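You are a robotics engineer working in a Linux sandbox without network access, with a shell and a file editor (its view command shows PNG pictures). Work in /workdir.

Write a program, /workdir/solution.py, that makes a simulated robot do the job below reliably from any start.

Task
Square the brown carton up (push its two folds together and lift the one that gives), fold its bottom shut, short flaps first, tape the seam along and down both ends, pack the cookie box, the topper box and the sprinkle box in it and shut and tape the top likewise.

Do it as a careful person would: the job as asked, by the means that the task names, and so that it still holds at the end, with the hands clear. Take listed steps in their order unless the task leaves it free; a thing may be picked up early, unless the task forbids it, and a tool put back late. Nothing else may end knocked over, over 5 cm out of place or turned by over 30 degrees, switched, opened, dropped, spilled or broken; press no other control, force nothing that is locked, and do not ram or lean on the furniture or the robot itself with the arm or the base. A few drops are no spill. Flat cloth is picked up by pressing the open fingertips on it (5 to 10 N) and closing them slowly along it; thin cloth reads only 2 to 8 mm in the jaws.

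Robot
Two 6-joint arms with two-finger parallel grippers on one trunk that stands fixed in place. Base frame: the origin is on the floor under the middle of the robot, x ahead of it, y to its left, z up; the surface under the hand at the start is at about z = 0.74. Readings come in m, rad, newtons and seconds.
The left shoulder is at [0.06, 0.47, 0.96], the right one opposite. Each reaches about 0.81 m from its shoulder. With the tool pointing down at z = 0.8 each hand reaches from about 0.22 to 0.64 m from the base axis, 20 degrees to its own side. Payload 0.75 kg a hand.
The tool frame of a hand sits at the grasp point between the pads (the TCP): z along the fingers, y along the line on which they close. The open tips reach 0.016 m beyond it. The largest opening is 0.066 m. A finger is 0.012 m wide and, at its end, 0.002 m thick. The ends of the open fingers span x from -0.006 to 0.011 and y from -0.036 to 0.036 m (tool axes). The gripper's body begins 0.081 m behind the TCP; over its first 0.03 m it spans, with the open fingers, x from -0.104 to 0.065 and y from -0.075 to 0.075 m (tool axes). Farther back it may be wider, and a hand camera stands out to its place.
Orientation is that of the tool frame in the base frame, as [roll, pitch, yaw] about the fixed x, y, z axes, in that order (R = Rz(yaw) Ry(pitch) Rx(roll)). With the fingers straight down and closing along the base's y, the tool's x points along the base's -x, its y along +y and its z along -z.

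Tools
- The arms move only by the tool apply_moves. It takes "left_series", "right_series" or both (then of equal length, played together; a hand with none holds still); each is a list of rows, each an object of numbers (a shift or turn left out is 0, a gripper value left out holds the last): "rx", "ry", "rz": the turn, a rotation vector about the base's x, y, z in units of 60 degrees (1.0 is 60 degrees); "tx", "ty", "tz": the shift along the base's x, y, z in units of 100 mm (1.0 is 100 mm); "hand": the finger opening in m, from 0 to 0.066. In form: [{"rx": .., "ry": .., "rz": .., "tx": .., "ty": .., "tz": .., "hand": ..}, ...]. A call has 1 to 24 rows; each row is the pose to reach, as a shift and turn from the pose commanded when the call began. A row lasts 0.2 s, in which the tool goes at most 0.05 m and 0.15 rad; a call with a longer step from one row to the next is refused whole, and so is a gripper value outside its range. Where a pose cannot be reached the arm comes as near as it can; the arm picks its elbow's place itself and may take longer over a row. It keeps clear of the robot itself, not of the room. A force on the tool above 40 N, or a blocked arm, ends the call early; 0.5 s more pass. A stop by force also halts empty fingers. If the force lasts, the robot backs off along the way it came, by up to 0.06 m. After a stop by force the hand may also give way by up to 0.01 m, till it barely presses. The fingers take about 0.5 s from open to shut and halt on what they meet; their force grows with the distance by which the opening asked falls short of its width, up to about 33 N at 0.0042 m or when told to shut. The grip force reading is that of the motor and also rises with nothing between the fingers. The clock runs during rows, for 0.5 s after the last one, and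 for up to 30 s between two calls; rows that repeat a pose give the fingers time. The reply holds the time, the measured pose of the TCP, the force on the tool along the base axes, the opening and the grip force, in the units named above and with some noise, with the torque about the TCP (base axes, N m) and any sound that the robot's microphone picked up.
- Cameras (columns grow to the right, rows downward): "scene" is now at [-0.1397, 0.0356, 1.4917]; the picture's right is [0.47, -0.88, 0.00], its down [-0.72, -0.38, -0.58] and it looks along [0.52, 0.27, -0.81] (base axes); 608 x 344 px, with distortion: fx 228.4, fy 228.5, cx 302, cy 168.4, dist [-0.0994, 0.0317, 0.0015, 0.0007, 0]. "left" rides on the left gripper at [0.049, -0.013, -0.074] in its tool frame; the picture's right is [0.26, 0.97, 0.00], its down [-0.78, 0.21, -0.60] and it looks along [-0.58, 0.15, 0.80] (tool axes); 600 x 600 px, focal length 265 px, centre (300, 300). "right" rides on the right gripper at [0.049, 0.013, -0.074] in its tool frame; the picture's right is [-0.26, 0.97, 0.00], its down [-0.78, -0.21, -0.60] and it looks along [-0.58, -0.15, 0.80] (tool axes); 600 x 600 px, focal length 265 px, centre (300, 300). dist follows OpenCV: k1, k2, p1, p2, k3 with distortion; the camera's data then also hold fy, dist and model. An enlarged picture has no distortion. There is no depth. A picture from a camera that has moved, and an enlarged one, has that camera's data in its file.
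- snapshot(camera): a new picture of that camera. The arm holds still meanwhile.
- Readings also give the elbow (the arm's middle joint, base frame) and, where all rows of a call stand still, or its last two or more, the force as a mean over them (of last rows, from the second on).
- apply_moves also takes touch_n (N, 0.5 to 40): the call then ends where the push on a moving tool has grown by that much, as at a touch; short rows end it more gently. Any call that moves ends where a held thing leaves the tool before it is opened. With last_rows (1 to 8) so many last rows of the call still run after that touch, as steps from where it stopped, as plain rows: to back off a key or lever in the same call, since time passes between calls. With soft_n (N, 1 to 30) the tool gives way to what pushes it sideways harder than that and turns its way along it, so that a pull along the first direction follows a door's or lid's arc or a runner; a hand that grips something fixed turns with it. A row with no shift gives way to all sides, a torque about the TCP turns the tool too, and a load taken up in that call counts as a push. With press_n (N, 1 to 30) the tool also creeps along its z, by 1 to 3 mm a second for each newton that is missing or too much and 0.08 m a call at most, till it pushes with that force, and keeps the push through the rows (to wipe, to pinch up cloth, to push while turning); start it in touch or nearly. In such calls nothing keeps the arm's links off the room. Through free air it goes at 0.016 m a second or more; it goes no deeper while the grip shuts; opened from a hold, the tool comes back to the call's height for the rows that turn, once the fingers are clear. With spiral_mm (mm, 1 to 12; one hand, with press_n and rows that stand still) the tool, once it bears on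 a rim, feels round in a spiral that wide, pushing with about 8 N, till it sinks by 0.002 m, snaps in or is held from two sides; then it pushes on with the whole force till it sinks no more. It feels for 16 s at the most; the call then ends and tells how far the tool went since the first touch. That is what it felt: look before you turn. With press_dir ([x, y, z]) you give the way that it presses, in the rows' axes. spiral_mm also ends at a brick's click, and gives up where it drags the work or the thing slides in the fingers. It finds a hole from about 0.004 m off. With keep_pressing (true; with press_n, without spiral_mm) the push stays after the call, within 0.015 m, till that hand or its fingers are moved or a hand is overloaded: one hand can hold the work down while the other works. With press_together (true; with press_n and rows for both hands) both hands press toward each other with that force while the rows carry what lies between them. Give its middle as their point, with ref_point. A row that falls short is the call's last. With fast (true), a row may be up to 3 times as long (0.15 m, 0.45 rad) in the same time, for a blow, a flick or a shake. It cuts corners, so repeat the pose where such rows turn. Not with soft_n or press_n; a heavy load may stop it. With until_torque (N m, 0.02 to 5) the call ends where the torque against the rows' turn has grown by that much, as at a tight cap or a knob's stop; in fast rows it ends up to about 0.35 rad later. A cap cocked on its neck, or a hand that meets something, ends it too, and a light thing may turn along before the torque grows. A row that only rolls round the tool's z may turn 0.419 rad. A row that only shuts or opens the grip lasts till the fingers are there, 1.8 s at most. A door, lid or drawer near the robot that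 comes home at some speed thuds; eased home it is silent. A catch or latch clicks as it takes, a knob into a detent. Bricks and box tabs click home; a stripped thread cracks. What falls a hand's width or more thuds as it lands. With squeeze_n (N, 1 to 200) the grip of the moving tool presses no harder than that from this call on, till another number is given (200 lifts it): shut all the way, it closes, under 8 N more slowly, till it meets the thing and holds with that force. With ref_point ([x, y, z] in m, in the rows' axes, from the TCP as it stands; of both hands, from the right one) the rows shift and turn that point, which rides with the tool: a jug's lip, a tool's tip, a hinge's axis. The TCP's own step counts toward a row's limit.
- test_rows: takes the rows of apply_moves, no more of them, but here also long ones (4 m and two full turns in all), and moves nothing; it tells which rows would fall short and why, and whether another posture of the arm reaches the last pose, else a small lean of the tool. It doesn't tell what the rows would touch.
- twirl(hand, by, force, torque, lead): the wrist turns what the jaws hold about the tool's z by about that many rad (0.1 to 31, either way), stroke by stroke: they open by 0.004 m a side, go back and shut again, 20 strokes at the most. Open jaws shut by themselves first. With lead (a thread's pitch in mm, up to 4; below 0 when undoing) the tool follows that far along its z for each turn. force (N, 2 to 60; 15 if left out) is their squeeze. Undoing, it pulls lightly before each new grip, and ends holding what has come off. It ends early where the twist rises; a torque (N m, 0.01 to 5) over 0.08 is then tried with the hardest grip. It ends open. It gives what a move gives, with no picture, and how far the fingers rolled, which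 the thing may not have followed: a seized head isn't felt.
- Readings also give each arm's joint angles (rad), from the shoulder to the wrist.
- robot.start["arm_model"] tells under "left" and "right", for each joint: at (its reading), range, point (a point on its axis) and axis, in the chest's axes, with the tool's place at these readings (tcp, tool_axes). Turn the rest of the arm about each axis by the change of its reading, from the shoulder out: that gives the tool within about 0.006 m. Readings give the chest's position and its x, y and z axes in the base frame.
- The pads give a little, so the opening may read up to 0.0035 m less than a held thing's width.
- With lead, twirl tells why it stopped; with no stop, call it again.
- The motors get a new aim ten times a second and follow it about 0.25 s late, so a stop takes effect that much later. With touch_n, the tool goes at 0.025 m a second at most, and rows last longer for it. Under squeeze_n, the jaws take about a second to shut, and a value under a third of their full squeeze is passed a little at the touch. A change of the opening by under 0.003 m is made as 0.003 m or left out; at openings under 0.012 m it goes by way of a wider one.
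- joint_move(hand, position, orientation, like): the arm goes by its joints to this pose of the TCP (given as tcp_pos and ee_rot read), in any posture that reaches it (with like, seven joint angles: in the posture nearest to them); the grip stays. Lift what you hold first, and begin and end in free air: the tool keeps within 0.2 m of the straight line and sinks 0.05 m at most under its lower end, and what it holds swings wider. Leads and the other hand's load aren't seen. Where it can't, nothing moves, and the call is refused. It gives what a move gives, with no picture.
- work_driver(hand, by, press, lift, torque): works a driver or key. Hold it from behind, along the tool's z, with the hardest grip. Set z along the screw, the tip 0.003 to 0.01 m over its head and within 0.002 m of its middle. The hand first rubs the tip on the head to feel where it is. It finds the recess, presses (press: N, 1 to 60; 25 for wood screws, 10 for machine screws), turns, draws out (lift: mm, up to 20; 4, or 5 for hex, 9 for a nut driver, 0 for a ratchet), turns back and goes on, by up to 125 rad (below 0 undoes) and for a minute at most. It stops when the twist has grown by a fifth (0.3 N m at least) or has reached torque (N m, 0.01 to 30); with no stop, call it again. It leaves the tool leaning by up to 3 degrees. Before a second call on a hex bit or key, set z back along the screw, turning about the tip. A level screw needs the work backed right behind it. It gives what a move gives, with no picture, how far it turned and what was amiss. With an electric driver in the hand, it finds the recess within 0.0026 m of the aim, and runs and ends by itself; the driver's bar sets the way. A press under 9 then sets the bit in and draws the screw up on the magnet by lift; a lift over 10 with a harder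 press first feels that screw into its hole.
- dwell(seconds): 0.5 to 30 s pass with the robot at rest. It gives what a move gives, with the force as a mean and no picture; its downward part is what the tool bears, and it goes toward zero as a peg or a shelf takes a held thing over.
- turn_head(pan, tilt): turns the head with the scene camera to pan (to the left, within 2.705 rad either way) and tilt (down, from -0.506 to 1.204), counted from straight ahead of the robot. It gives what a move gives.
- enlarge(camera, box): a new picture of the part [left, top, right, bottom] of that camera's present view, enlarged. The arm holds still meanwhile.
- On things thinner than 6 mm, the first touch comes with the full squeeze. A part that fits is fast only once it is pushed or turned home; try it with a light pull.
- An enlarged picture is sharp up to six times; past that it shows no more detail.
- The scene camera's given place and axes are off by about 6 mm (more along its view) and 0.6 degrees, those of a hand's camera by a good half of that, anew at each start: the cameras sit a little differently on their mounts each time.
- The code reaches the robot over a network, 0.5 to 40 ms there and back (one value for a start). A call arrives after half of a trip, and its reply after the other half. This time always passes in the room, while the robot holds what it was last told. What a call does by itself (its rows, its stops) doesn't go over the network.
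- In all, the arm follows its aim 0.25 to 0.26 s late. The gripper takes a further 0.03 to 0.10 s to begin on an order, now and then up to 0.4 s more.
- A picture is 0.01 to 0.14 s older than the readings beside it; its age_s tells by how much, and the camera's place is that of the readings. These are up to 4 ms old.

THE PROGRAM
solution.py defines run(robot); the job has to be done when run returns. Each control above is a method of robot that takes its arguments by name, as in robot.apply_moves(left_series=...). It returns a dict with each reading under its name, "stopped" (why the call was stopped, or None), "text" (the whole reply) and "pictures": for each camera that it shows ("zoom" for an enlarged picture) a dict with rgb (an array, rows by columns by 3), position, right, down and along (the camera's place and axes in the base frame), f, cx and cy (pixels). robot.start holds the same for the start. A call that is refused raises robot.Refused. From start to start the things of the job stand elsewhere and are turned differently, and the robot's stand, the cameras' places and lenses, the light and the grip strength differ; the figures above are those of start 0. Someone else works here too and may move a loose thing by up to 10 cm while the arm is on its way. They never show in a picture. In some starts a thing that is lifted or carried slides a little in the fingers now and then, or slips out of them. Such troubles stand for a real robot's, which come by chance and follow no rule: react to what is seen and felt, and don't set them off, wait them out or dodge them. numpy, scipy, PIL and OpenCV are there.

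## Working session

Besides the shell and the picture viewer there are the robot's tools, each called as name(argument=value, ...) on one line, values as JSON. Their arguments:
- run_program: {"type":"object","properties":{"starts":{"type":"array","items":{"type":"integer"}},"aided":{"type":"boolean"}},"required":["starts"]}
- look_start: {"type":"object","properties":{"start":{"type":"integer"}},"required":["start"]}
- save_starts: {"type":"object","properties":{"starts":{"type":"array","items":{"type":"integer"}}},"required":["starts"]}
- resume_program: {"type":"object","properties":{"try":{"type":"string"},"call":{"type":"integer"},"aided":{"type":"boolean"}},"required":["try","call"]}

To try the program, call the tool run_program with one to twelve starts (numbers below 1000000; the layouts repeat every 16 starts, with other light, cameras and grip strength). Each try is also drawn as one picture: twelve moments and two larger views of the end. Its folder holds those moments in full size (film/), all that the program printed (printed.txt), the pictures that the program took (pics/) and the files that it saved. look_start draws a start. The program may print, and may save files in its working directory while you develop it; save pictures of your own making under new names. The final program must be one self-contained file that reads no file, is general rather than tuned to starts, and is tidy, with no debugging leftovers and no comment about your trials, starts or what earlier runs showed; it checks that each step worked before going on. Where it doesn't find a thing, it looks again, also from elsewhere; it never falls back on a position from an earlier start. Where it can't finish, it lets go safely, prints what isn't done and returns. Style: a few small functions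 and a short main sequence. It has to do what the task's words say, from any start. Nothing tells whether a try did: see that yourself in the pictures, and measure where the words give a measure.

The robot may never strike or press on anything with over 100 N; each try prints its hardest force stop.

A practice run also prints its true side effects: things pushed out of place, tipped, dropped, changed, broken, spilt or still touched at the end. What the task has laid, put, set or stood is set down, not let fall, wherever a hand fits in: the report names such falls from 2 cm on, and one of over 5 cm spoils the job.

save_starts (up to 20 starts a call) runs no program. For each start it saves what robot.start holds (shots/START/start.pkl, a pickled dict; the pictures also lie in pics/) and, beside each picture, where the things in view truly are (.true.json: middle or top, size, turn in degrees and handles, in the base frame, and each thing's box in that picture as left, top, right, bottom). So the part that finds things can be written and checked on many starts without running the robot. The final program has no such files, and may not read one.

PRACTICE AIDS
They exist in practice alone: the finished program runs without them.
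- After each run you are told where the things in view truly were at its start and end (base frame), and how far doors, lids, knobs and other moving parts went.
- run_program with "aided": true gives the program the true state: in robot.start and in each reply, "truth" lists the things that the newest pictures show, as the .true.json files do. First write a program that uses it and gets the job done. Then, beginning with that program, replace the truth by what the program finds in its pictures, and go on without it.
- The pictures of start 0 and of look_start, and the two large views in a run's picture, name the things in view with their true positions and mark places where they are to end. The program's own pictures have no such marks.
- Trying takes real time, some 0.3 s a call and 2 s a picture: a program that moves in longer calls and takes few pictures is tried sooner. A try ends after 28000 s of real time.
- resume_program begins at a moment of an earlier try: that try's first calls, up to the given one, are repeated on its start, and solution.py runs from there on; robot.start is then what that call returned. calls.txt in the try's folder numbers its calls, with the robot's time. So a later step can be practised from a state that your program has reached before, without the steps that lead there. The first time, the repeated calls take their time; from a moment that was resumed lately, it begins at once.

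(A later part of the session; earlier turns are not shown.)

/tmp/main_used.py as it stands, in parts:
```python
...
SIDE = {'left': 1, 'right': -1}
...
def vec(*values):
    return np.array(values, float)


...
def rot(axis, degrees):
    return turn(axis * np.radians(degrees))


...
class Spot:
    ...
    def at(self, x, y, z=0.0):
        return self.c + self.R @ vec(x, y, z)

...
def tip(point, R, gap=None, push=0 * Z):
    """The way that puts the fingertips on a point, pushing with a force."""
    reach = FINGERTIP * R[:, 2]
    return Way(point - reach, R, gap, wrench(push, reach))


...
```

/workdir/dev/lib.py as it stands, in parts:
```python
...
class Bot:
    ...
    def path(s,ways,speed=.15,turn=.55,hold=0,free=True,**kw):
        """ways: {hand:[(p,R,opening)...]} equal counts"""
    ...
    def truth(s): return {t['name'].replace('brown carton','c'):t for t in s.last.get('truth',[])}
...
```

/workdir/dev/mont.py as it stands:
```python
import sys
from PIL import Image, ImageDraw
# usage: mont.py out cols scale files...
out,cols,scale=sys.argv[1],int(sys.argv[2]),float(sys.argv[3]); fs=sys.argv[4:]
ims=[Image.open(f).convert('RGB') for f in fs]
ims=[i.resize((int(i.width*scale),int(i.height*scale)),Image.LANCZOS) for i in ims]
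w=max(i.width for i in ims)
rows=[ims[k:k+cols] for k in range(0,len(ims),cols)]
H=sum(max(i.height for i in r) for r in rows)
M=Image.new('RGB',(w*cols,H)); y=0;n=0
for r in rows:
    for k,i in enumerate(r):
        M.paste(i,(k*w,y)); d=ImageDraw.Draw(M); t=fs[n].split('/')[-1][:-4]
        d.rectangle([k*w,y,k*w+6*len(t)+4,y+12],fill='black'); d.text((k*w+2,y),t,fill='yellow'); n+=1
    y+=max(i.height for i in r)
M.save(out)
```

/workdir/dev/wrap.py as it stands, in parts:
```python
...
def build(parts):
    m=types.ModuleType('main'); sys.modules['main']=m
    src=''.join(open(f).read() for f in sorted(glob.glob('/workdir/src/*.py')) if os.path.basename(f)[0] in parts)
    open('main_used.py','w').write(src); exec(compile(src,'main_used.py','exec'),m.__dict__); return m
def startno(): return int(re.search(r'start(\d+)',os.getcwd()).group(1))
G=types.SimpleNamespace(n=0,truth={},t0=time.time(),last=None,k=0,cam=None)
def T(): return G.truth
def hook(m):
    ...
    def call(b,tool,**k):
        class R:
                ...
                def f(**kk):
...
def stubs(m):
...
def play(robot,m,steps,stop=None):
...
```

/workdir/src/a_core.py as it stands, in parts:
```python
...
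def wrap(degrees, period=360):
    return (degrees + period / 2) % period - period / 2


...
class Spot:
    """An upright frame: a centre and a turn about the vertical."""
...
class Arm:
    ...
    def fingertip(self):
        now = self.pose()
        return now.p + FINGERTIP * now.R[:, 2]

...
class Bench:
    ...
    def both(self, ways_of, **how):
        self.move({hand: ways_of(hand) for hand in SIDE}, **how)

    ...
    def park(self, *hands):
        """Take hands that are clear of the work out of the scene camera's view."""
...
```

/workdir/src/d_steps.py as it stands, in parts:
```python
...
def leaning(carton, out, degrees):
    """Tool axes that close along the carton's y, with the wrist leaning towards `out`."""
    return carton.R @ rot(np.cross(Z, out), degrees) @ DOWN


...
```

run_program(starts=[11,27,13], aided=true)

```text
start 11: the program ran to its end; ended at 90 s after 49 calls; force stops 0; side effects: none; picture: runs/042_start11/film.png
truly, at the start (base frame, m): cookie box middle [0.619, 0.215, 0.759], turned -132.0 degrees; brown carton inside top [0.381, 0.14, 0.818], turned -90.0 degrees; topper box middle [0.625, 0.426, 0.757], turned 88.0 degrees; sprinkle box middle [0.505, -0.179, 0.758], turned 169.0 degrees; brown carton back bottom flap middle [0.337, -0.01, 0.751], turned to 0.0 degrees (shut 90.0, open 0.0); brown carton back wall middle [0.423, -0.01, 0.751], turned to 178.0 degrees (shut 90.0, open 0.0); brown carton front bottom flap middle [0.337, 0.14, 0.742], turned to 0.0 degrees (shut 90.0, open 0.0); brown carton left bottom flap middle [0.341, 0.175, 0.748], turned to 0.0 degrees (shut 90.0, open 0.0); brown carton back top flap middle [0.509, -0.01, 0.751], turned to 0.0 degrees (shut 90.0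, open 0.0); brown carton left wall middle [0.423, 0.175, 0.748], turned to 2.0 degrees (shut 90.0, open 0.0); brown carton front top flap middle [0.509, 0.14, 0.742], turned to 0.0 degrees (shut 90.0, open 0.0); brown carton left top flap middle [0.505, 0.175, 0.748], turned to 0.0 degrees (shut 90.0, open 0.0); red tape gun middle [0.452, -0.321, 0.769], turned 10.0 degrees
truly, at the end (base frame, m): brown carton middle [0.362, -0.17, 0.864], turned 4.0 degrees; cookie box middle [0.619, 0.215, 0.759], turned -132.0 degrees; brown carton inside top [0.357, -0.093, 0.906], turned 4.0 degrees; topper box middle [0.625, 0.426, 0.757], turned 88.0 degrees; sprinkle box middle [0.509, -0.181, 0.758], turned 166.0 degrees; brown carton back bottom flap middle [0.359, -0.019, 0.95], turned to 5.1 degrees (shut 90.0, open 0.0); brown carton back wall middle [0.359, -0.016, 0.864], turned to 92.6 degrees (shut 90.0, open 0.0); brown carton left bottom flap middle [0.287, -0.099, 0.906], turned to 92.7 degrees (shut 90.0, open 0.0); brown carton left wall middle [0.249, -0.099, 0.864], turned to 87.4 degrees (shut 90.0, open 0.0); brown carton back top flap middle [0.359, -0.015, 0.778], turned to -1.2 degrees (shut 90.0, open 0.0); brown carton right bottom flap middle [0.434, -0.087, 0.909], turned to 89.1 degrees (shut 90.0, open 0.0); brown carton front bottom flap middle [0.36, -0.143, 0.939], turned to 44.7 degrees (shut 90.0, open 0.0); brown carton left top flap middle [0.249, -0.099, 0.782], turned to -0.1 degrees (shut 90.0, open 0.0); brown carton right wall middle [0.472, -0.086, 0.864], turned to 87.4 degrees (shut 90.0, open 0.0); brown carton right top flap middle [0.472, -0.086, 0.782], turned to 0.2 degrees (shut 90.0, open 0.0); brown carton front top flap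 middle [0.362, -0.168, 0.778], turned to 1.7 degrees (shut 90.0, open 0.0)
truly, parts that move: brown carton back bottom flap turns from 90 (shut) to 0 (open) degrees: 0 at the start, 0 to 5.7 on the way, 5.1 at the end; brown carton back wall turns from 90 (shut) to 0 (open) degrees: 178 at the start, 45 to 178 on the way, 92.6 at the end; brown carton front bottom flap turns from 90 (shut) to 0 (open) degrees: 0 at the start, 0 to 90.2 on the way, 44.7 at the end; brown carton left bottom flap turns from 90 (shut) to 0 (open) degrees: 0 at the start, -1.7 to 154.5 on the way, 92.7 at the end; brown carton back top flap turns from 90 (shut) to 0 (open) degrees: 0 at the start, -1.9 to 1.2 on the way, -1.2 at the end; brown carton left wall turns from 90 (shut) to 0 (open) degrees: 2 at the start, 2 to 135 on the way, 87.4 at the end; brown carton front top flap turns from 90 (shut) to 0 (open) degrees: 0 at the start, 0 to 3.8 on the way, 1.7 at the end; brown carton left top flap turns from 90 (shut) to 0 (open) degrees: 0 at the start, -0.1 to 0 on the way, -0.1 at the end
== survey call 0 t=0 rt=0
   table coo[619 215]-132 top[625 426]88 spr[ 505 -179]169 gun[ 452 -321]10 fla[422  65]0
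== lay_out call 4 t=4 rt=5
== square call 4 t=4 rt=5
[8 11s] edge: Bw178 lw2 c=[425 86 748] y-91 t90 l[-2 -2 -1]w0 r[0 -4 -4]w0 up 1.3 4.4 gap -3.6
[9 13s] opened 7: Bw178 lw2 c=[425 89 752] y-91 t90 l[-1 -3 -1]w0 r[0 -1 1]w0 
[10 15s] opened 25: Bw178 lw2 c=[429 93 776] y-90 t89 l[-2 -4 -1]w0 r[-6 6 -2]w0 
[11 17s] opened 65: Bw114 lw66 c=[427 121 816] y-90 t90 l[0 -4 1]w0 r[-5 3 -3]w0 
[12 20s] opened 115: Bw45 lw135 c=[432 144 825] y-91 t90 l[-7 -8 -1]w0 r[-16 12 3]w0 
[15 25s] overbent: Bw45 lw135 c=[434 198 796] y-91 t90 l[-2 0 0]w0 r[-7 -3 -14]w0 
== stand call 18 t=31 rt=44
[19 31s] tube: Bw93 lw87 c=[425 126 819] y-90 t90 
[22 37s] pinched: Bw92 lb-2 lw88 rb2 rw88 c=[427 121 819] y-89 t90 l[-3 2 0]w2 r[0 -2 -2]w2 
  ?? 23 right wrist 0.590 [ 0.372 -0.102  0.981]
  ?? 24 right wrist 0.588 [ 0.372 -0.102  0.975]
  ?? 25 right wrist 0.586 [ 0.372 -0.102  0.969]
== tuck call 27 t=46 rt=69
[28 46s] see open: lb-1 lw87 rb-1 rw87 c=[345 -1 864] y-87 t0 
[31 60s] tucked: Bw94 ft3 lb154 lw86 rb148 rw86 c=[340 -6 864] y-88 t0 l[6 11 -4]w0 r[7 -10 -5]w0 
== swing call 33 t=64 rt=95
[34 64s] see tucked: lb98 lw87 rb99 rw87 c=[342 -5 864] y-88 t0 
== shut_bottom call 40 t=76 rt=111
[41 76s] see tucked: Bw93 fb2 lb96 lw87 c=[364 6 864] y-22 t0 
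[43 81s] long shut: Bb6 Bt-2 Bw93 fb90 ft4 lb94 lw87 rb91 rw87 c=[352 -24 864] y-22 t0 l[-15 -10 -1]w0 r[-3 2 -3]w0 
[45 84s] long apart: Bb5 Bt-1 Bw88 fb83 ft2 lb93 lw92 rb90 rw92 c=[375 -46 864] y-16 t0 l[-1 -2 4]w0 r[0 -5 -3]w0 
[49 90s] held: Bb5 Bt-1 Bw93 fb45 ft2 lb93 lw87 rb89 rw87 c=[360 -93 864] y3 t0 l[1 -2 12]w62 
stop before tape_bottom call 49

start 27: the program ran to its end; ended at 90 s after 49 calls; force stops 0; side effects: order carton back bottom is still touched; picture: runs/042_start27/film.png
truly, at the start (base frame, m): cookie box middle [0.619, 0.215, 0.759], turned -132.0 degrees; brown carton inside top [0.381, 0.14, 0.818], turned -90.0 degrees; topper box middle [0.625, 0.426, 0.757], turned 88.0 degrees; sprinkle box middle [0.505, -0.179, 0.758], turned 169.0 degrees; brown carton back bottom flap middle [0.337, -0.01, 0.751], turned to 0.0 degrees (shut 90.0, open 0.0); brown carton back wall middle [0.423, -0.01, 0.751], turned to 178.0 degrees (shut 90.0, open 0.0); brown carton back top flap middle [0.509, -0.01, 0.751], turned to 0.0 degrees (shut 90.0, open 0.0); brown carton left bottom flap middle [0.341, 0.175, 0.748], turned to 0.0 degrees (shut 90.0, open 0.0); brown carton left wall middle [0.423, 0.175, 0.748], turned to 2.0 degrees (shut 90.0, open 0.0); brown carton front bottom flap middle [0.337, 0.14, 0.742], turned to 0.0 degrees (shut 90.0, open 0.0); brown carton left top flap middle [0.505, 0.175, 0.748], turned to 0.0 degrees (shut 90.0, open 0.0); brown carton front top flap middle [0.509, 0.14, 0.742], turned to 0.0 degrees (shut 90.0, open 0.0); red tape gun middle [0.452, -0.321, 0.769], turned 10.0 degrees
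truly, at the end (base frame, m): brown carton middle [0.363, -0.164, 0.864], turned 4.0 degrees; cookie box middle [0.619, 0.215, 0.759], turned -132.0 degrees; brown carton inside top [0.358, -0.088, 0.906], turned 4.0 degrees; topper box middle [0.625, 0.426, 0.757], turned 88.0 degrees; sprinkle box middle [0.508, -0.18, 0.758], turned 167.0 degrees; brown carton back bottom flap middle [0.359, -0.013, 0.95], turned to 3.7 degrees (shut 90.0, open 0.0); brown carton back wall middle [0.359, -0.011, 0.864], turned to 92.6 degrees (shut 90.0, open 0.0); brown carton left bottom flap middle [0.287, -0.094, 0.904], turned to 96.0 degrees (shut 90.0, open 0.0); brown carton left wall middle [0.249, -0.096, 0.864], turned to 87.4 degrees (shut 90.0, open 0.0); brown carton back top flap middle [0.359, -0.01, 0.778], turned to -1.2 degrees (shut 90.0, open 0.0); brown carton right bottom flap middle [0.434, -0.081, 0.908], turned to 90.2 degrees (shut 90.0, open 0.0); brown carton front bottom flap middle [0.361, -0.138, 0.94], turned to 43.9 degrees (shut 90.0, open 0.0); brown carton left top flap middle [0.249, -0.096, 0.782], turned to -0.1 degrees (shut 90.0, open 0.0); brown carton right wall middle [0.472, -0.079, 0.864], turned to 87.4 degrees (shut 90.0, open 0.0); brown carton right top flap middle [0.472, -0.08, 0.782], turned to 0.1 degrees (shut 90.0, open 0.0); brown carton front top flap middle [0.363, -0.163, 0.778], turned to 1.5 degrees (shut 90.0, open 0.0)
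truly, parts that move: brown carton back bottom flap turns from 90 (shut) to 0 (open) degrees: 0 at the start, -0.1 to 4.2 on the way, 3.7 at the end; brown carton back wall turns from 90 (shut) to 0 (open) degrees: 178 at the start, 45 to 178 on the way, 92.6 at the end; brown carton back top flap turns from 90 (shut) to 0 (open) degrees: 0 at the start, -1.9 to 1.8 on the way, -1.2 at the end; brown carton left bottom flap turns from 90 (shut) to 0 (open) degrees: 0 at the start, -1.5 to 159.8 on the way, 96 at the end; brown carton left wall turns from 90 (shut) to 0 (open) degrees: 2 at the start, 2 to 135 on the way, 87.4 at the end; brown carton front bottom flap turns from 90 (shut) to 0 (open) degrees: 0 at the start, 0 to 89.4 on the way, 43.9 at the end; brown carton left top flap turns from 90 (shut) to 0 (open) degrees: 0 at the start, -0.1 to 0 on the way, -0.1 at the end; brown carton front top flap turns from 90 (shut) to 0 (open) degrees: 0 at the start, 0 to 3.5 on the way, 1.5 at the end
== survey call 0 t=0 rt=0
   table coo[619 215]-132 top[625 426]88 spr[ 505 -179]169 gun[ 452 -321]10 fla[422  65]0
== lay_out call 4 t=4 rt=5
== square call 4 t=4 rt=5
[8 10s] edge: Bw178 lw2 c=[425 85 748] y-91 t90 l[-2 -2 -1]w0 r[1 -4 -4]w0 up 0.9 4.3 gap -3.4
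[9 12s] opened 7: Bw178 lw2 c=[426 88 752] y-91 t90 l[-2 -3 -2]w0 r[-1 -1 1]w0 
[10 14s] opened 25: Bw178 lw2 c=[429 93 777] y-90 t89 l[-2 -4 -2]w0 r[-7 5 -4]w0 
[11 16s] opened 65: Bw114 lw66 c=[426 120 817] y-90 t90 l[0 -4 -1]w0 r[-4 3 -4]w0 
[12 19s] opened 115: Bw45 lw135 c=[431 144 826] y-91 t89 l[-6 -7 -1]w0 r[-15 11 2]w0 
[15 25s] overbent: Bw45 lw135 c=[432 198 796] y-90 t90 l[-1 0 -1]w0 r[-5 -3 -15]w0 
== stand call 18 t=30 rt=49
[19 30s] tube: Bw93 lw87 c=[423 128 819] y-90 t90 
[22 36s] pinched: Bw92 lb-2 lw88 rb1 rw88 c=[428 125 819] y-90 t90 l[-2 1 -1]w2 r[-3 -4 -2]w3 
  ?? 23 right wrist 0.590 [ 0.372 -0.102  0.981]
  ?? 24 right wrist 0.588 [ 0.372 -0.102  0.975]
  ?? 25 right wrist 0.586 [ 0.372 -0.102  0.969]
== tuck call 27 t=46 rt=74
[28 46s] see open: lb-1 lw87 rb-1 rw87 c=[347 6 864] y-91 t0 
[31 60s] tucked: Bw94 ft3 lb160 lw86 rb150 rw86 c=[342 0 864] y-92 t0 l[6 10 -2]w0 r[6 -8 -4]w0 
== swing call 33 t=64 rt=101
[34 64s] see tucked: lb101 lw87 rb102 rw87 c=[344 2 864] y-92 t0 
  ?? 35 right wrist 0.589 [0.268 0.005 1.04 ]
== shut_bottom call 40 t=75 rt=119
[41 75s] see tucked: Bw93 fb1 lb96 lw87 c=[365 8 864] y-22 t0 
[43 81s] long shut: Bb4 Bt-2 Bw93 fb89 ft4 lb96 lw87 rb93 rw87 c=[353 -23 864] y-22 t0 l[-14 -9 0]w0 r[-1 1 -4]w0 
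[45 83s] long apart: Bb3 Bt-1 Bw88 fb81 ft3 lb96 lw92 rb90 rw92 c=[376 -46 864] y-17 t0 l[-1 -2 7]w0 r[2 -6 -4]w0 
[49 90s] held: Bb4 Bt-1 Bw93 fb44 ft2 lb96 lw87 rb90 rw87 c=[361 -88 864] y4 t0 l[2 -1 13]w62 
stop before tape_bottom call 49

start 13: the program ran to its end; ended at 40 s after 25 calls; force stops 0; side effects: order carton is still touched; order carton right is still touched; picture: runs/042_start13/film.png
truly, at the start (base frame, m): brown carton middle [0.324, 0.243, 0.742], turned -80.0 degrees; cookie box middle [0.449, 0.414, 0.759], turned 170.0 degrees; brown carton inside top [0.282, 0.236, 0.818], turned -80.0 degrees; topper box middle [0.596, 0.278, 0.757], turned 12.0 degrees; sprinkle box middle [0.572, -0.066, 0.758], turned -8.0 degrees; brown carton back bottom flap middle [0.265, 0.08, 0.751], turned to 0.0 degrees (shut 90.0, open 0.0); brown carton back wall middle [0.35, 0.096, 0.751], turned to 178.0 degrees (shut 90.0, open 0.0); brown carton left top flap middle [0.399, 0.292, 0.748], turned to 0.0 degrees (shut 90.0, open 0.0); brown carton back top flap middle [0.435, 0.111, 0.751], turned to 0.0 degrees (shut 90.0, open 0.0); brown carton left wall middle [0.317, 0.278, 0.748], turned to 2.0 degrees (shut 90.0, open 0.0); brown carton left bottom flap middle [0.236, 0.263, 0.748], turned to 0.0 degrees (shut 90.0, open 0.0); brown carton front top flap middle [0.409, 0.258, 0.742], turned to 0.0 degrees (shut 90.0, open 0.0); red tape gun middle [0.412, -0.208, 0.769], turned 0.0 degrees; brown carton front bottom flap middle [0.239, 0.228, 0.742], turned to 0.0 degrees (shut 90.0, open 0.0)
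truly, at the end (base frame, m): brown carton middle [0.447, 0.233, 0.79], turned -84.0 degrees; cookie box middle [0.522, 0.428, 0.759], turned 177.0 degrees; brown carton inside top [0.402, 0.263, 0.859], turned -84.0 degrees; topper box middle [0.616, 0.276, 0.757], turned 5.0 degrees; sprinkle box middle [0.572, -0.066, 0.758], turned -8.0 degrees; brown carton left wall middle [0.444, 0.268, 0.781], turned to 2.1 degrees (shut 90.0, open 0.0); brown carton right wall middle [0.463, 0.069, 0.874], turned to 2.1 degrees (shut 90.0, open 0.0); brown carton left bottom flap middle [0.362, 0.26, 0.781], turned to 0.0 degrees (shut 90.0, open 0.0); brown carton right bottom flap middle [0.381, 0.061, 0.874], turned to -0.1 degrees (shut 90.0, open 0.0); brown carton back wall middle [0.46, 0.104, 0.865], turned to 177.9 degrees (shut 90.0, open 0.0); brown carton front bottom flap middle [0.361, 0.225, 0.79], turned to 0.1 degrees (shut 90.0, open 0.0); brown carton left top flap middle [0.526, 0.276, 0.78], turned to 0.0 degrees (shut 90.0, open 0.0); brown carton right top flap middle [0.545, 0.077, 0.874], turned to 0.0 degrees (shut 90.0, open 0.0); brown carton back bottom flap middle [0.374, 0.095, 0.864], turned to 0.5 degrees (shut 90.0, open 0.0); brown carton front top flap middle [0.533, 0.242, 0.79], turned to 0.3 degrees (shut 90.0, open 0.0); brown carton back top flap middle [0.546, 0.112, 0.865], turned to 0.0 degrees (shut 90.0, open 0.0)
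truly, parts that move: brown carton back bottom flap turns from 90 (shut) to 0 (open) degrees: 0 at the start, 0 to 0.6 on the way, 0.5 at the end; brown carton back wall turns from 90 (shut) to 0 (open) degrees: 178 at the start, 177.9 to 178 on the way, 177.9 at the end; brown carton left top flap turns from 90 (shut) to 0 (open) degrees: 0 at the start, 0 to 0 on the way, 0 at the end; brown carton back top flap turns from 90 (shut) to 0 (open) degrees: 0 at the start, 0 to 0 on the way, 0 at the end; brown carton left wall turns from 90 (shut) to 0 (open) degrees: 2 at the start, 2 to 2.1 on the way, 2.1 at the end; brown carton left bottom flap turns from 90 (shut) to 0 (open) degrees: 0 at the start, 0 to 0 on the way, 0 at the end; brown carton front top flap turns from 90 (shut) to 0 (open) degrees: 0 at the start, 0 to 0.3 on the way, 0.3 at the end; brown carton front bottom flap turns from 90 (shut) to 0 (open) degrees: 0 at the start, 0 to 0.1 on the way, 0.1 at the end
== survey call 0 t=0 rt=0
   table coo[449 414]170 top[596 278]12 spr[572 -66]-8 gun[ 412 -208]0 fla[336 169]10
== lay_out call 4 t=4 rt=6
   table coo[522 413]170
   table fla[414 181]-2
== square call 16 t=24 rt=37
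[20 31s] edge: Bw178 lw2 c=[418 204 748] y-92 t90 l[0 -3 -1]w0 r[-1 -1 0]w0 up 2.9 5.3 gap -0.7
[21 34s] opened 7: Bw178 lw2 c=[418 206 753] y-92 t89 l[1 -3 -3]w0 r[-2 0 3]w0 
  ?? 22 right wrist 0.587 [0.389 0.029 0.806]
[22 36s] opened 25: Bw178 lw2 c=[422 211 777] y-91 t90 l[0 -5 -2]w0 r[-9 6 -1]w0 
  ?? 23 right wrist 0.599 [0.389 0.04  0.831]
[23 38s] opened 65: Bw178 lw2 c=[439 203 819] y-87 t88 l[-4 -29 6]w0 r[-38 30 -10]w0 
  !! 24 stopped in row 8 (left hand): the arm was blocked; the commanded pose is now the measured one {}
FAILED square Trouble('stopped in row 8 (left hand): the arm was blocked; the commanded pose is now the measured one') ['square_up:446', 'both:249', 'move:239', 'call:30']
[24 40s] fail: Bw178 lw2 c=[454 169 829] y-84 t90 l[0 0 0]w0 r[0 0 0]w0
```

```bash
cd /workdir; cp solution.py dev/sol_main.py; cat > solution.py <<'E'
import sys; sys.path.insert(0,'/workdir/dev')
import wrap, numpy as np
def run(robot):
    m=wrap.build('abd'); wrap.hook(m); wrap.stubs(m); vec,X,Y,Z,SIDE=m.vec,m.X,m.Y,m.Z,m.SIDE
    def flat():
        i=wrap.G.truth['c inside']; a=i['yaw']; c=vec(*i['top'])+m.rot(Z,a+90)@vec(.0415,-.075,0); return m.Spot(vec(c[0],c[1],.74),a+90)
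    def ang():
        N=wrap.G.now; return N['c left wall']['now'] if 'c left wall' in N else 180-N['c back wall']['now']
    def exp(b):
        b.call('turn_head',pan=.1,tilt=.95); b.park(); S={'f':flat()}; T={}
        def fold(h,out,up,F=0): f=S['f']; return m.tip(f.at(-.0,SIDE[h]*(.185+out),up),m.leaning(f,SIDE[h]*Y,T[h]),0,f.R@vec(0,-SIDE[h]*F,0))
        def felt(h): p=(b.arm[h].fingertip()-S['f'].c)@S['f'].R; return SIDE[h]*p[1]-.185,p[2]
        k=wrap.startno()//16
        plan=[[(45,40,(-1,1,3),(3,5,7,9)),(45,25,(0,2),(3,5,7,9))],[(45,-8,(0,2),(2,5,8)),(45,10,(0,2),(3,6,9)),(25,40,(0,2),(5,7,9)),(53,40,(0,2),(5,7))]][k]
        for tl,tr,UL,UR in plan:
            T.update(left=tl,right=tr); S['f']=flat()
            b.both(lambda h:[fold(h,.02,.06),fold(h,.02,.02)])
            b.both(lambda h:[fold(h,.02,-.007)],speed=.06,touching=True)
            b.both(lambda h:[fold(h,.02,felt(h)[1]-.001)],touching=True); z0={h:felt(h)[1] for h in SIDE}
            for ul in UL:
                o=f'tl{tl} tr{tr} z0 {z0["left"]*1e3:.1f} {z0["right"]*1e3:.1f}:'
                for ur in UR:
                    S['f']=flat(); up={'left':z0['left']+ul/1e3,'right':z0['right']+ur/1e3}
                    b.both(lambda h:[fold(h,.014,up[h]+.003),fold(h,.01,up[h])],speed=.06,touching=True)
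                    cor={h:up[h]-felt(h)[1] for h in SIDE}; cor['left']*=ul>0
                    b.both(lambda h:[fold(h,0,up[h]+.7*cor[h]),fold(h,0,up[h]+.7*cor[h],8),fold(h,0,up[h]+.7*cor[h],18)],speed=.06,touching=True)
                    zz=[(felt(h)[1]-z0[h])*1e3 for h in SIDE]; a0=ang(); g0=(felt('left')[0]+felt('right')[0])*1e3
                    b.both(lambda h:[fold(h,0,up[h]+.7*cor[h]+.014*(h=='right'),18)],speed=.04,hold=1,touching=True)
                    g=(felt('left')[0]+felt('right')[0])*1e3
                    o+=f' ({zz[0]:.1f},{zz[1]:.1f}) '+('slip' if g<-14 else f'{a0:.0f}>{ang():.1f}')+f' g{g0:.0f};'
                    if g<-14: b.both(lambda h:[fold(h,felt(h)[0],.04),fold(h,.03,.04)])
                    else: b.both(lambda h:[fold(h,0,up[h]+.001,10),fold(h,0,up[h]+.002),fold(h,.014,up[h]+.003)],speed=.06,touching=True)
                print(o)
    wrap.play(robot,m,[('exp',exp)])
E
```

```text
(no output)
```

run_program(starts=[11,27], aided=true)

```text
start 11: the program ran to its end; ended at 131 s after 88 calls; force stops 0; side effects: order carton right is still touched; order carton back is still touched; picture: runs/043_start11/film.png
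truly, at the start (base frame, m): cookie box middle [0.619, 0.215, 0.759], turned -132.0 degrees; brown carton inside top [0.381, 0.14, 0.818], turned -90.0 degrees; topper box middle [0.625, 0.426, 0.757], turned 88.0 degrees; sprinkle box middle [0.505, -0.179, 0.758], turned 169.0 degrees; brown carton back bottom flap middle [0.337, -0.01, 0.751], turned to 0.0 degrees (shut 90.0, open 0.0); brown carton back wall middle [0.423, -0.01, 0.751], turned to 178.0 degrees (shut 90.0, open 0.0); brown carton front bottom flap middle [0.337, 0.14, 0.742], turned to 0.0 degrees (shut 90.0, open 0.0); brown carton left bottom flap middle [0.341, 0.175, 0.748], turned to 0.0 degrees (shut 90.0, open 0.0); brown carton back top flap middle [0.509, -0.01, 0.751], turned to 0.0 degrees (shut 90.0, open 0.0); brown carton left wall middle [0.423, 0.175, 0.748], turned to 2.0 degrees (shut 90.0, open 0.0); brown carton front top flap middle [0.509, 0.14, 0.742], turned to 0.0 degrees (shut 90.0, open 0.0); brown carton left top flap middle [0.505, 0.175, 0.748], turned to 0.0 degrees (shut 90.0, open 0.0); red tape gun middle [0.452, -0.321, 0.769], turned 10.0 degrees
truly, at the end (base frame, m): cookie box middle [0.619, 0.215, 0.759], turned -132.0 degrees; brown carton inside top [0.209, 0.106, 0.82], turned -97.0 degrees; topper box middle [0.625, 0.426, 0.757], turned 88.0 degrees; sprinkle box middle [0.511, -0.203, 0.758], turned -176.0 degrees; brown carton right wall middle [0.227, -0.083, 0.747], turned to 2.9 degrees (shut 90.0, open 0.0); brown carton left wall middle [0.254, 0.135, 0.75], turned to 2.9 degrees (shut 90.0, open 0.0); brown carton back wall middle [0.232, -0.048, 0.754], turned to 177.1 degrees (shut 90.0, open 0.0); brown carton left top flap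 middle [0.336, 0.125, 0.749], turned to -0.1 degrees (shut 90.0, open 0.0); brown carton back top flap middle [0.318, -0.059, 0.753], turned to 0.0 degrees (shut 90.0, open 0.0); brown carton left bottom flap middle [0.173, 0.145, 0.751], turned to -0.1 degrees (shut 90.0, open 0.0); brown carton front top flap middle [0.336, 0.09, 0.742], turned to 0.5 degrees (shut 90.0, open 0.0); brown carton back bottom flap middle [0.146, -0.038, 0.755], turned to 0.0 degrees (shut 90.0, open 0.0); brown carton front bottom flap middle [0.164, 0.111, 0.744], turned to 0.5 degrees (shut 90.0, open 0.0); red tape gun middle [0.454, -0.319, 0.769], turned 6.0 degrees; small dropper bottle middle [0.358, -0.529, 0.773], turned -115.0 degrees; small dropper bottle middle [0.398, -0.571, 0.773], turned -90.0 degrees
truly, parts that move: brown carton back bottom flap turns from 90 (shut) to 0 (open) degrees: 0 at the start, 0 to 0 on the way, 0 at the end; brown carton back wall turns from 90 (shut) to 0 (open) degrees: 178 at the start, 172.1 to 178 on the way, 177.1 at the end; brown carton front bottom flap turns from 90 (shut) to 0 (open) degrees: 0 at the start, 0 to 0.5 on the way, 0.5 at the end; brown carton left bottom flap turns from 90 (shut) to 0 (open) degrees: 0 at the start, -0.1 to 0.1 on the way, -0.1 at the end; brown carton back top flap turns from 90 (shut) to 0 (open) degrees: 0 at the start, 0 to 0 on the way, 0 at the end; brown carton left wall turns from 90 (shut) to 0 (open) degrees: 2 at the start, 2 to 7.9 on the way, 2.9 at the end; brown carton front top flap turns from 90 (shut) to 0 (open) degrees: 0 at the start, 0 to 0.6 on the way, 0.5 at the end; brown carton left top flap turns from 90 (shut) to 0 (open) degrees: 0 at the start, -0.1 to 0 on the way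, -0.1 at the end
== exp call 0 t=0 rt=0
tl45 tr40 z0 2.3 -0.5: (0.3,3.2) 2>2.0 g1; (0.2,6.3) 2>7.2 g2; (0.3,7.7) 2>7.8 g2; (5.2,19.5) slip g-59;
tl45 tr40 z0 2.3 -0.5: (2.0,4.1) 2>7.9 g2; (1.9,6.0) 2>7.8 g2; (1.5,7.8) 2>7.6 g2; (7.5,19.4) slip g-60;
tl45 tr40 z0 2.3 -0.5: (2.4,4.1) 2>7.2 g2; (3.3,5.8) 2>7.8 g2; (5.2,7.8) 2>2.0 g2; (9.5,15.8) slip g-56;
tl45 tr25 z0 2.4 -0.2: (0.4,1.5) 2>2.0 g-1; (0.2,2.2) 2>2.0 g-1; (0.4,6.0) 2>2.0 g-1; (0.1,8.8) 2>7.9 g-1;
tl45 tr25 z0 2.4 -0.2: (1.4,2.1) 2>2.0 g-1; (1.8,5.0) 2>5.4 g-1; (1.6,5.9) 2>6.6 g-1; (1.4,7.1) 3>7.3 g0;

start 27: the program ran to its end; ended at 84 s after 60 calls; force stops 1, the hardest at 40 N; side effects: tape gun is still touched; picture: runs/043_start27/film.png
truly, at the start (base frame, m): cookie box middle [0.619, 0.215, 0.759], turned -132.0 degrees; brown carton inside top [0.381, 0.14, 0.818], turned -90.0 degrees; topper box middle [0.625, 0.426, 0.757], turned 88.0 degrees; sprinkle box middle [0.505, -0.179, 0.758], turned 169.0 degrees; brown carton back bottom flap middle [0.337, -0.01, 0.751], turned to 0.0 degrees (shut 90.0, open 0.0); brown carton back wall middle [0.423, -0.01, 0.751], turned to 178.0 degrees (shut 90.0, open 0.0); brown carton back top flap middle [0.509, -0.01, 0.751], turned to 0.0 degrees (shut 90.0, open 0.0); brown carton left bottom flap middle [0.341, 0.175, 0.748], turned to 0.0 degrees (shut 90.0, open 0.0); brown carton left wall middle [0.423, 0.175, 0.748], turned to 2.0 degrees (shut 90.0, open 0.0); brown carton front bottom flap middle [0.337, 0.14, 0.742], turned to 0.0 degrees (shut 90.0, open 0.0); brown carton left top flap middle [0.505, 0.175, 0.748], turned to 0.0 degrees (shut 90.0, open 0.0); brown carton front top flap middle [0.509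, 0.14, 0.742], turned to 0.0 degrees (shut 90.0, open 0.0); red tape gun middle [0.452, -0.321, 0.769], turned 10.0 degrees
truly, at the end (base frame, m): cookie box middle [0.624, 0.216, 0.759], turned -131.0 degrees; brown carton inside top [0.4, 0.129, 0.818], turned -89.0 degrees; topper box middle [0.625, 0.426, 0.757], turned 88.0 degrees; sprinkle box middle [0.505, -0.179, 0.758], turned 169.0 degrees; brown carton left wall middle [0.441, 0.165, 0.748], turned to 2.0 degrees (shut 90.0, open 0.0); brown carton right wall middle [0.446, -0.056, 0.744], turned to 2.0 degrees (shut 90.0, open 0.0); brown carton right top flap middle [0.528, -0.053, 0.744], turned to 0.2 degrees (shut 90.0, open 0.0); brown carton left bottom flap middle [0.359, 0.163, 0.748], turned to -0.0 degrees (shut 90.0, open 0.0); brown carton left top flap middle [0.523, 0.167, 0.748], turned to -0.0 degrees (shut 90.0, open 0.0); brown carton back wall middle [0.445, -0.02, 0.751], turned to 178.0 degrees (shut 90.0, open 0.0); brown carton right bottom flap middle [0.364, -0.057, 0.745], turned to 0.2 degrees (shut 90.0, open 0.0); brown carton back top flap middle [0.532, -0.018, 0.751], turned to 0.0 degrees (shut 90.0, open 0.0); red tape gun middle [0.465, -0.315, 0.772], turned 9.0 degrees; brown carton front bottom flap middle [0.355, 0.128, 0.742], turned to 0.4 degrees (shut 90.0, open 0.0); brown carton front top flap middle [0.528, 0.132, 0.742], turned to 0.3 degrees (shut 90.0, open 0.0); brown carton back bottom flap middle [0.359, -0.022, 0.751], turned to 0.0 degrees (shut 90.0, open 0.0)
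truly, parts that move: brown carton back bottom flap turns from 90 (shut) to 0 (open) degrees: 0 at the start, 0 to 0 on the way, 0 at the end; brown carton back wall turns from 90 (shut) to 0 (open) degrees: 178 at the start, 173 to 178 on the way, 178 at the end; brown carton back top flap turns from 90 (shut) to 0 (open) degrees: 0 at the start, 0 to 0 on the way, 0 at the end; brown carton left bottom flap turns from 90 (shut) to 0 (open) degrees: 0 at the start, 0 to 0 on the way, -0 at the end; brown carton left wall turns from 90 (shut) to 0 (open) degrees: 2 at the start, 2 to 7 on the way, 2 at the end; brown carton front bottom flap turns from 90 (shut) to 0 (open) degrees: 0 at the start, 0 to 0.4 on the way, 0.4 at the end; brown carton left top flap turns from 90 (shut) to 0 (open) degrees: 0 at the start, 0 to 0 on the way, -0 at the end; brown carton front top flap turns from 90 (shut) to 0 (open) degrees: 0 at the start, 0 to 0.5 on the way, 0.3 at the end
== exp call 0 t=0 rt=0
tl45 tr-8 z0 2.4 -0.4: (0.8,2.7) 2>2.0 g-1; (1.1,4.7) 2>2.0 g-3; (2.3,10.1) 2>6.9 g-5;
tl45 tr-8 z0 2.4 -0.4: (3.2,2.3) 2>6.6 g-1; (2.5,6.3) 2>5.6 g-3; (3.2,9.5) 2>6.2 g-5;
tl45 tr10 z0 2.5 0.7: (0.8,2.2) 2>2.0 g-3; (1.7,5.8) 2>6.6 g-4; (1.2,9.6) 2>6.8 g-5;
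tl45 tr10 z0 2.5 0.7: (3.8,0.9) 2>6.7 g-3; (2.4,5.9) 2>7.0 g-4; (5.0,9.4) 2>2.0 g-5;
  !! 58 stopped in row 3 (right hand): the force on the tool passed its limit at 40 N (the readings are from after the stop); th {}
FAILED exp Trouble('stopped in row 3 (right hand): the force on the tool passed its limit at 40 N (the readings are from after the stop); the commanded pose is now the measured one') ['exp:18', 'both:249', 'move:239', 'call:30']
[58 84s] fail: Bw178 lw2 c=[443 55 748] y-89 t90 l[0 0 0]w0 r[0 0 0]w0
```

```bash
cd /workdir
ls runs/042_start11/film runs/042_start11/pics; python dev/mont.py v/a.png 3 0.7 runs/042_start11/film/0[2-3]* runs/042_start11/film/1[01]* $(ls runs/042_start11/pics/*zoom.png | tail -2)
```

```text
runs/042_start11/film:
00_0s.png
01_4s.png
02_17s.png
03_25s.png
04_31s.png
05_37s.png
06_48s.png
07_60s.png
08_67s.png
09_73s.png
10_87s.png
11_90s.png

runs/042_start11/pics:
000_left.json
000_left.png
000_right.json
000_right.png
000_scene.json
000_scene.png
003_scene.json
003_scene.png
004_zoom.json
004_zoom.png
023_zoom.json
023_zoom.png
034_zoom.json
034_zoom.png
042_zoom.json
042_zoom.png
051_zoom.json
051_zoom.png
```

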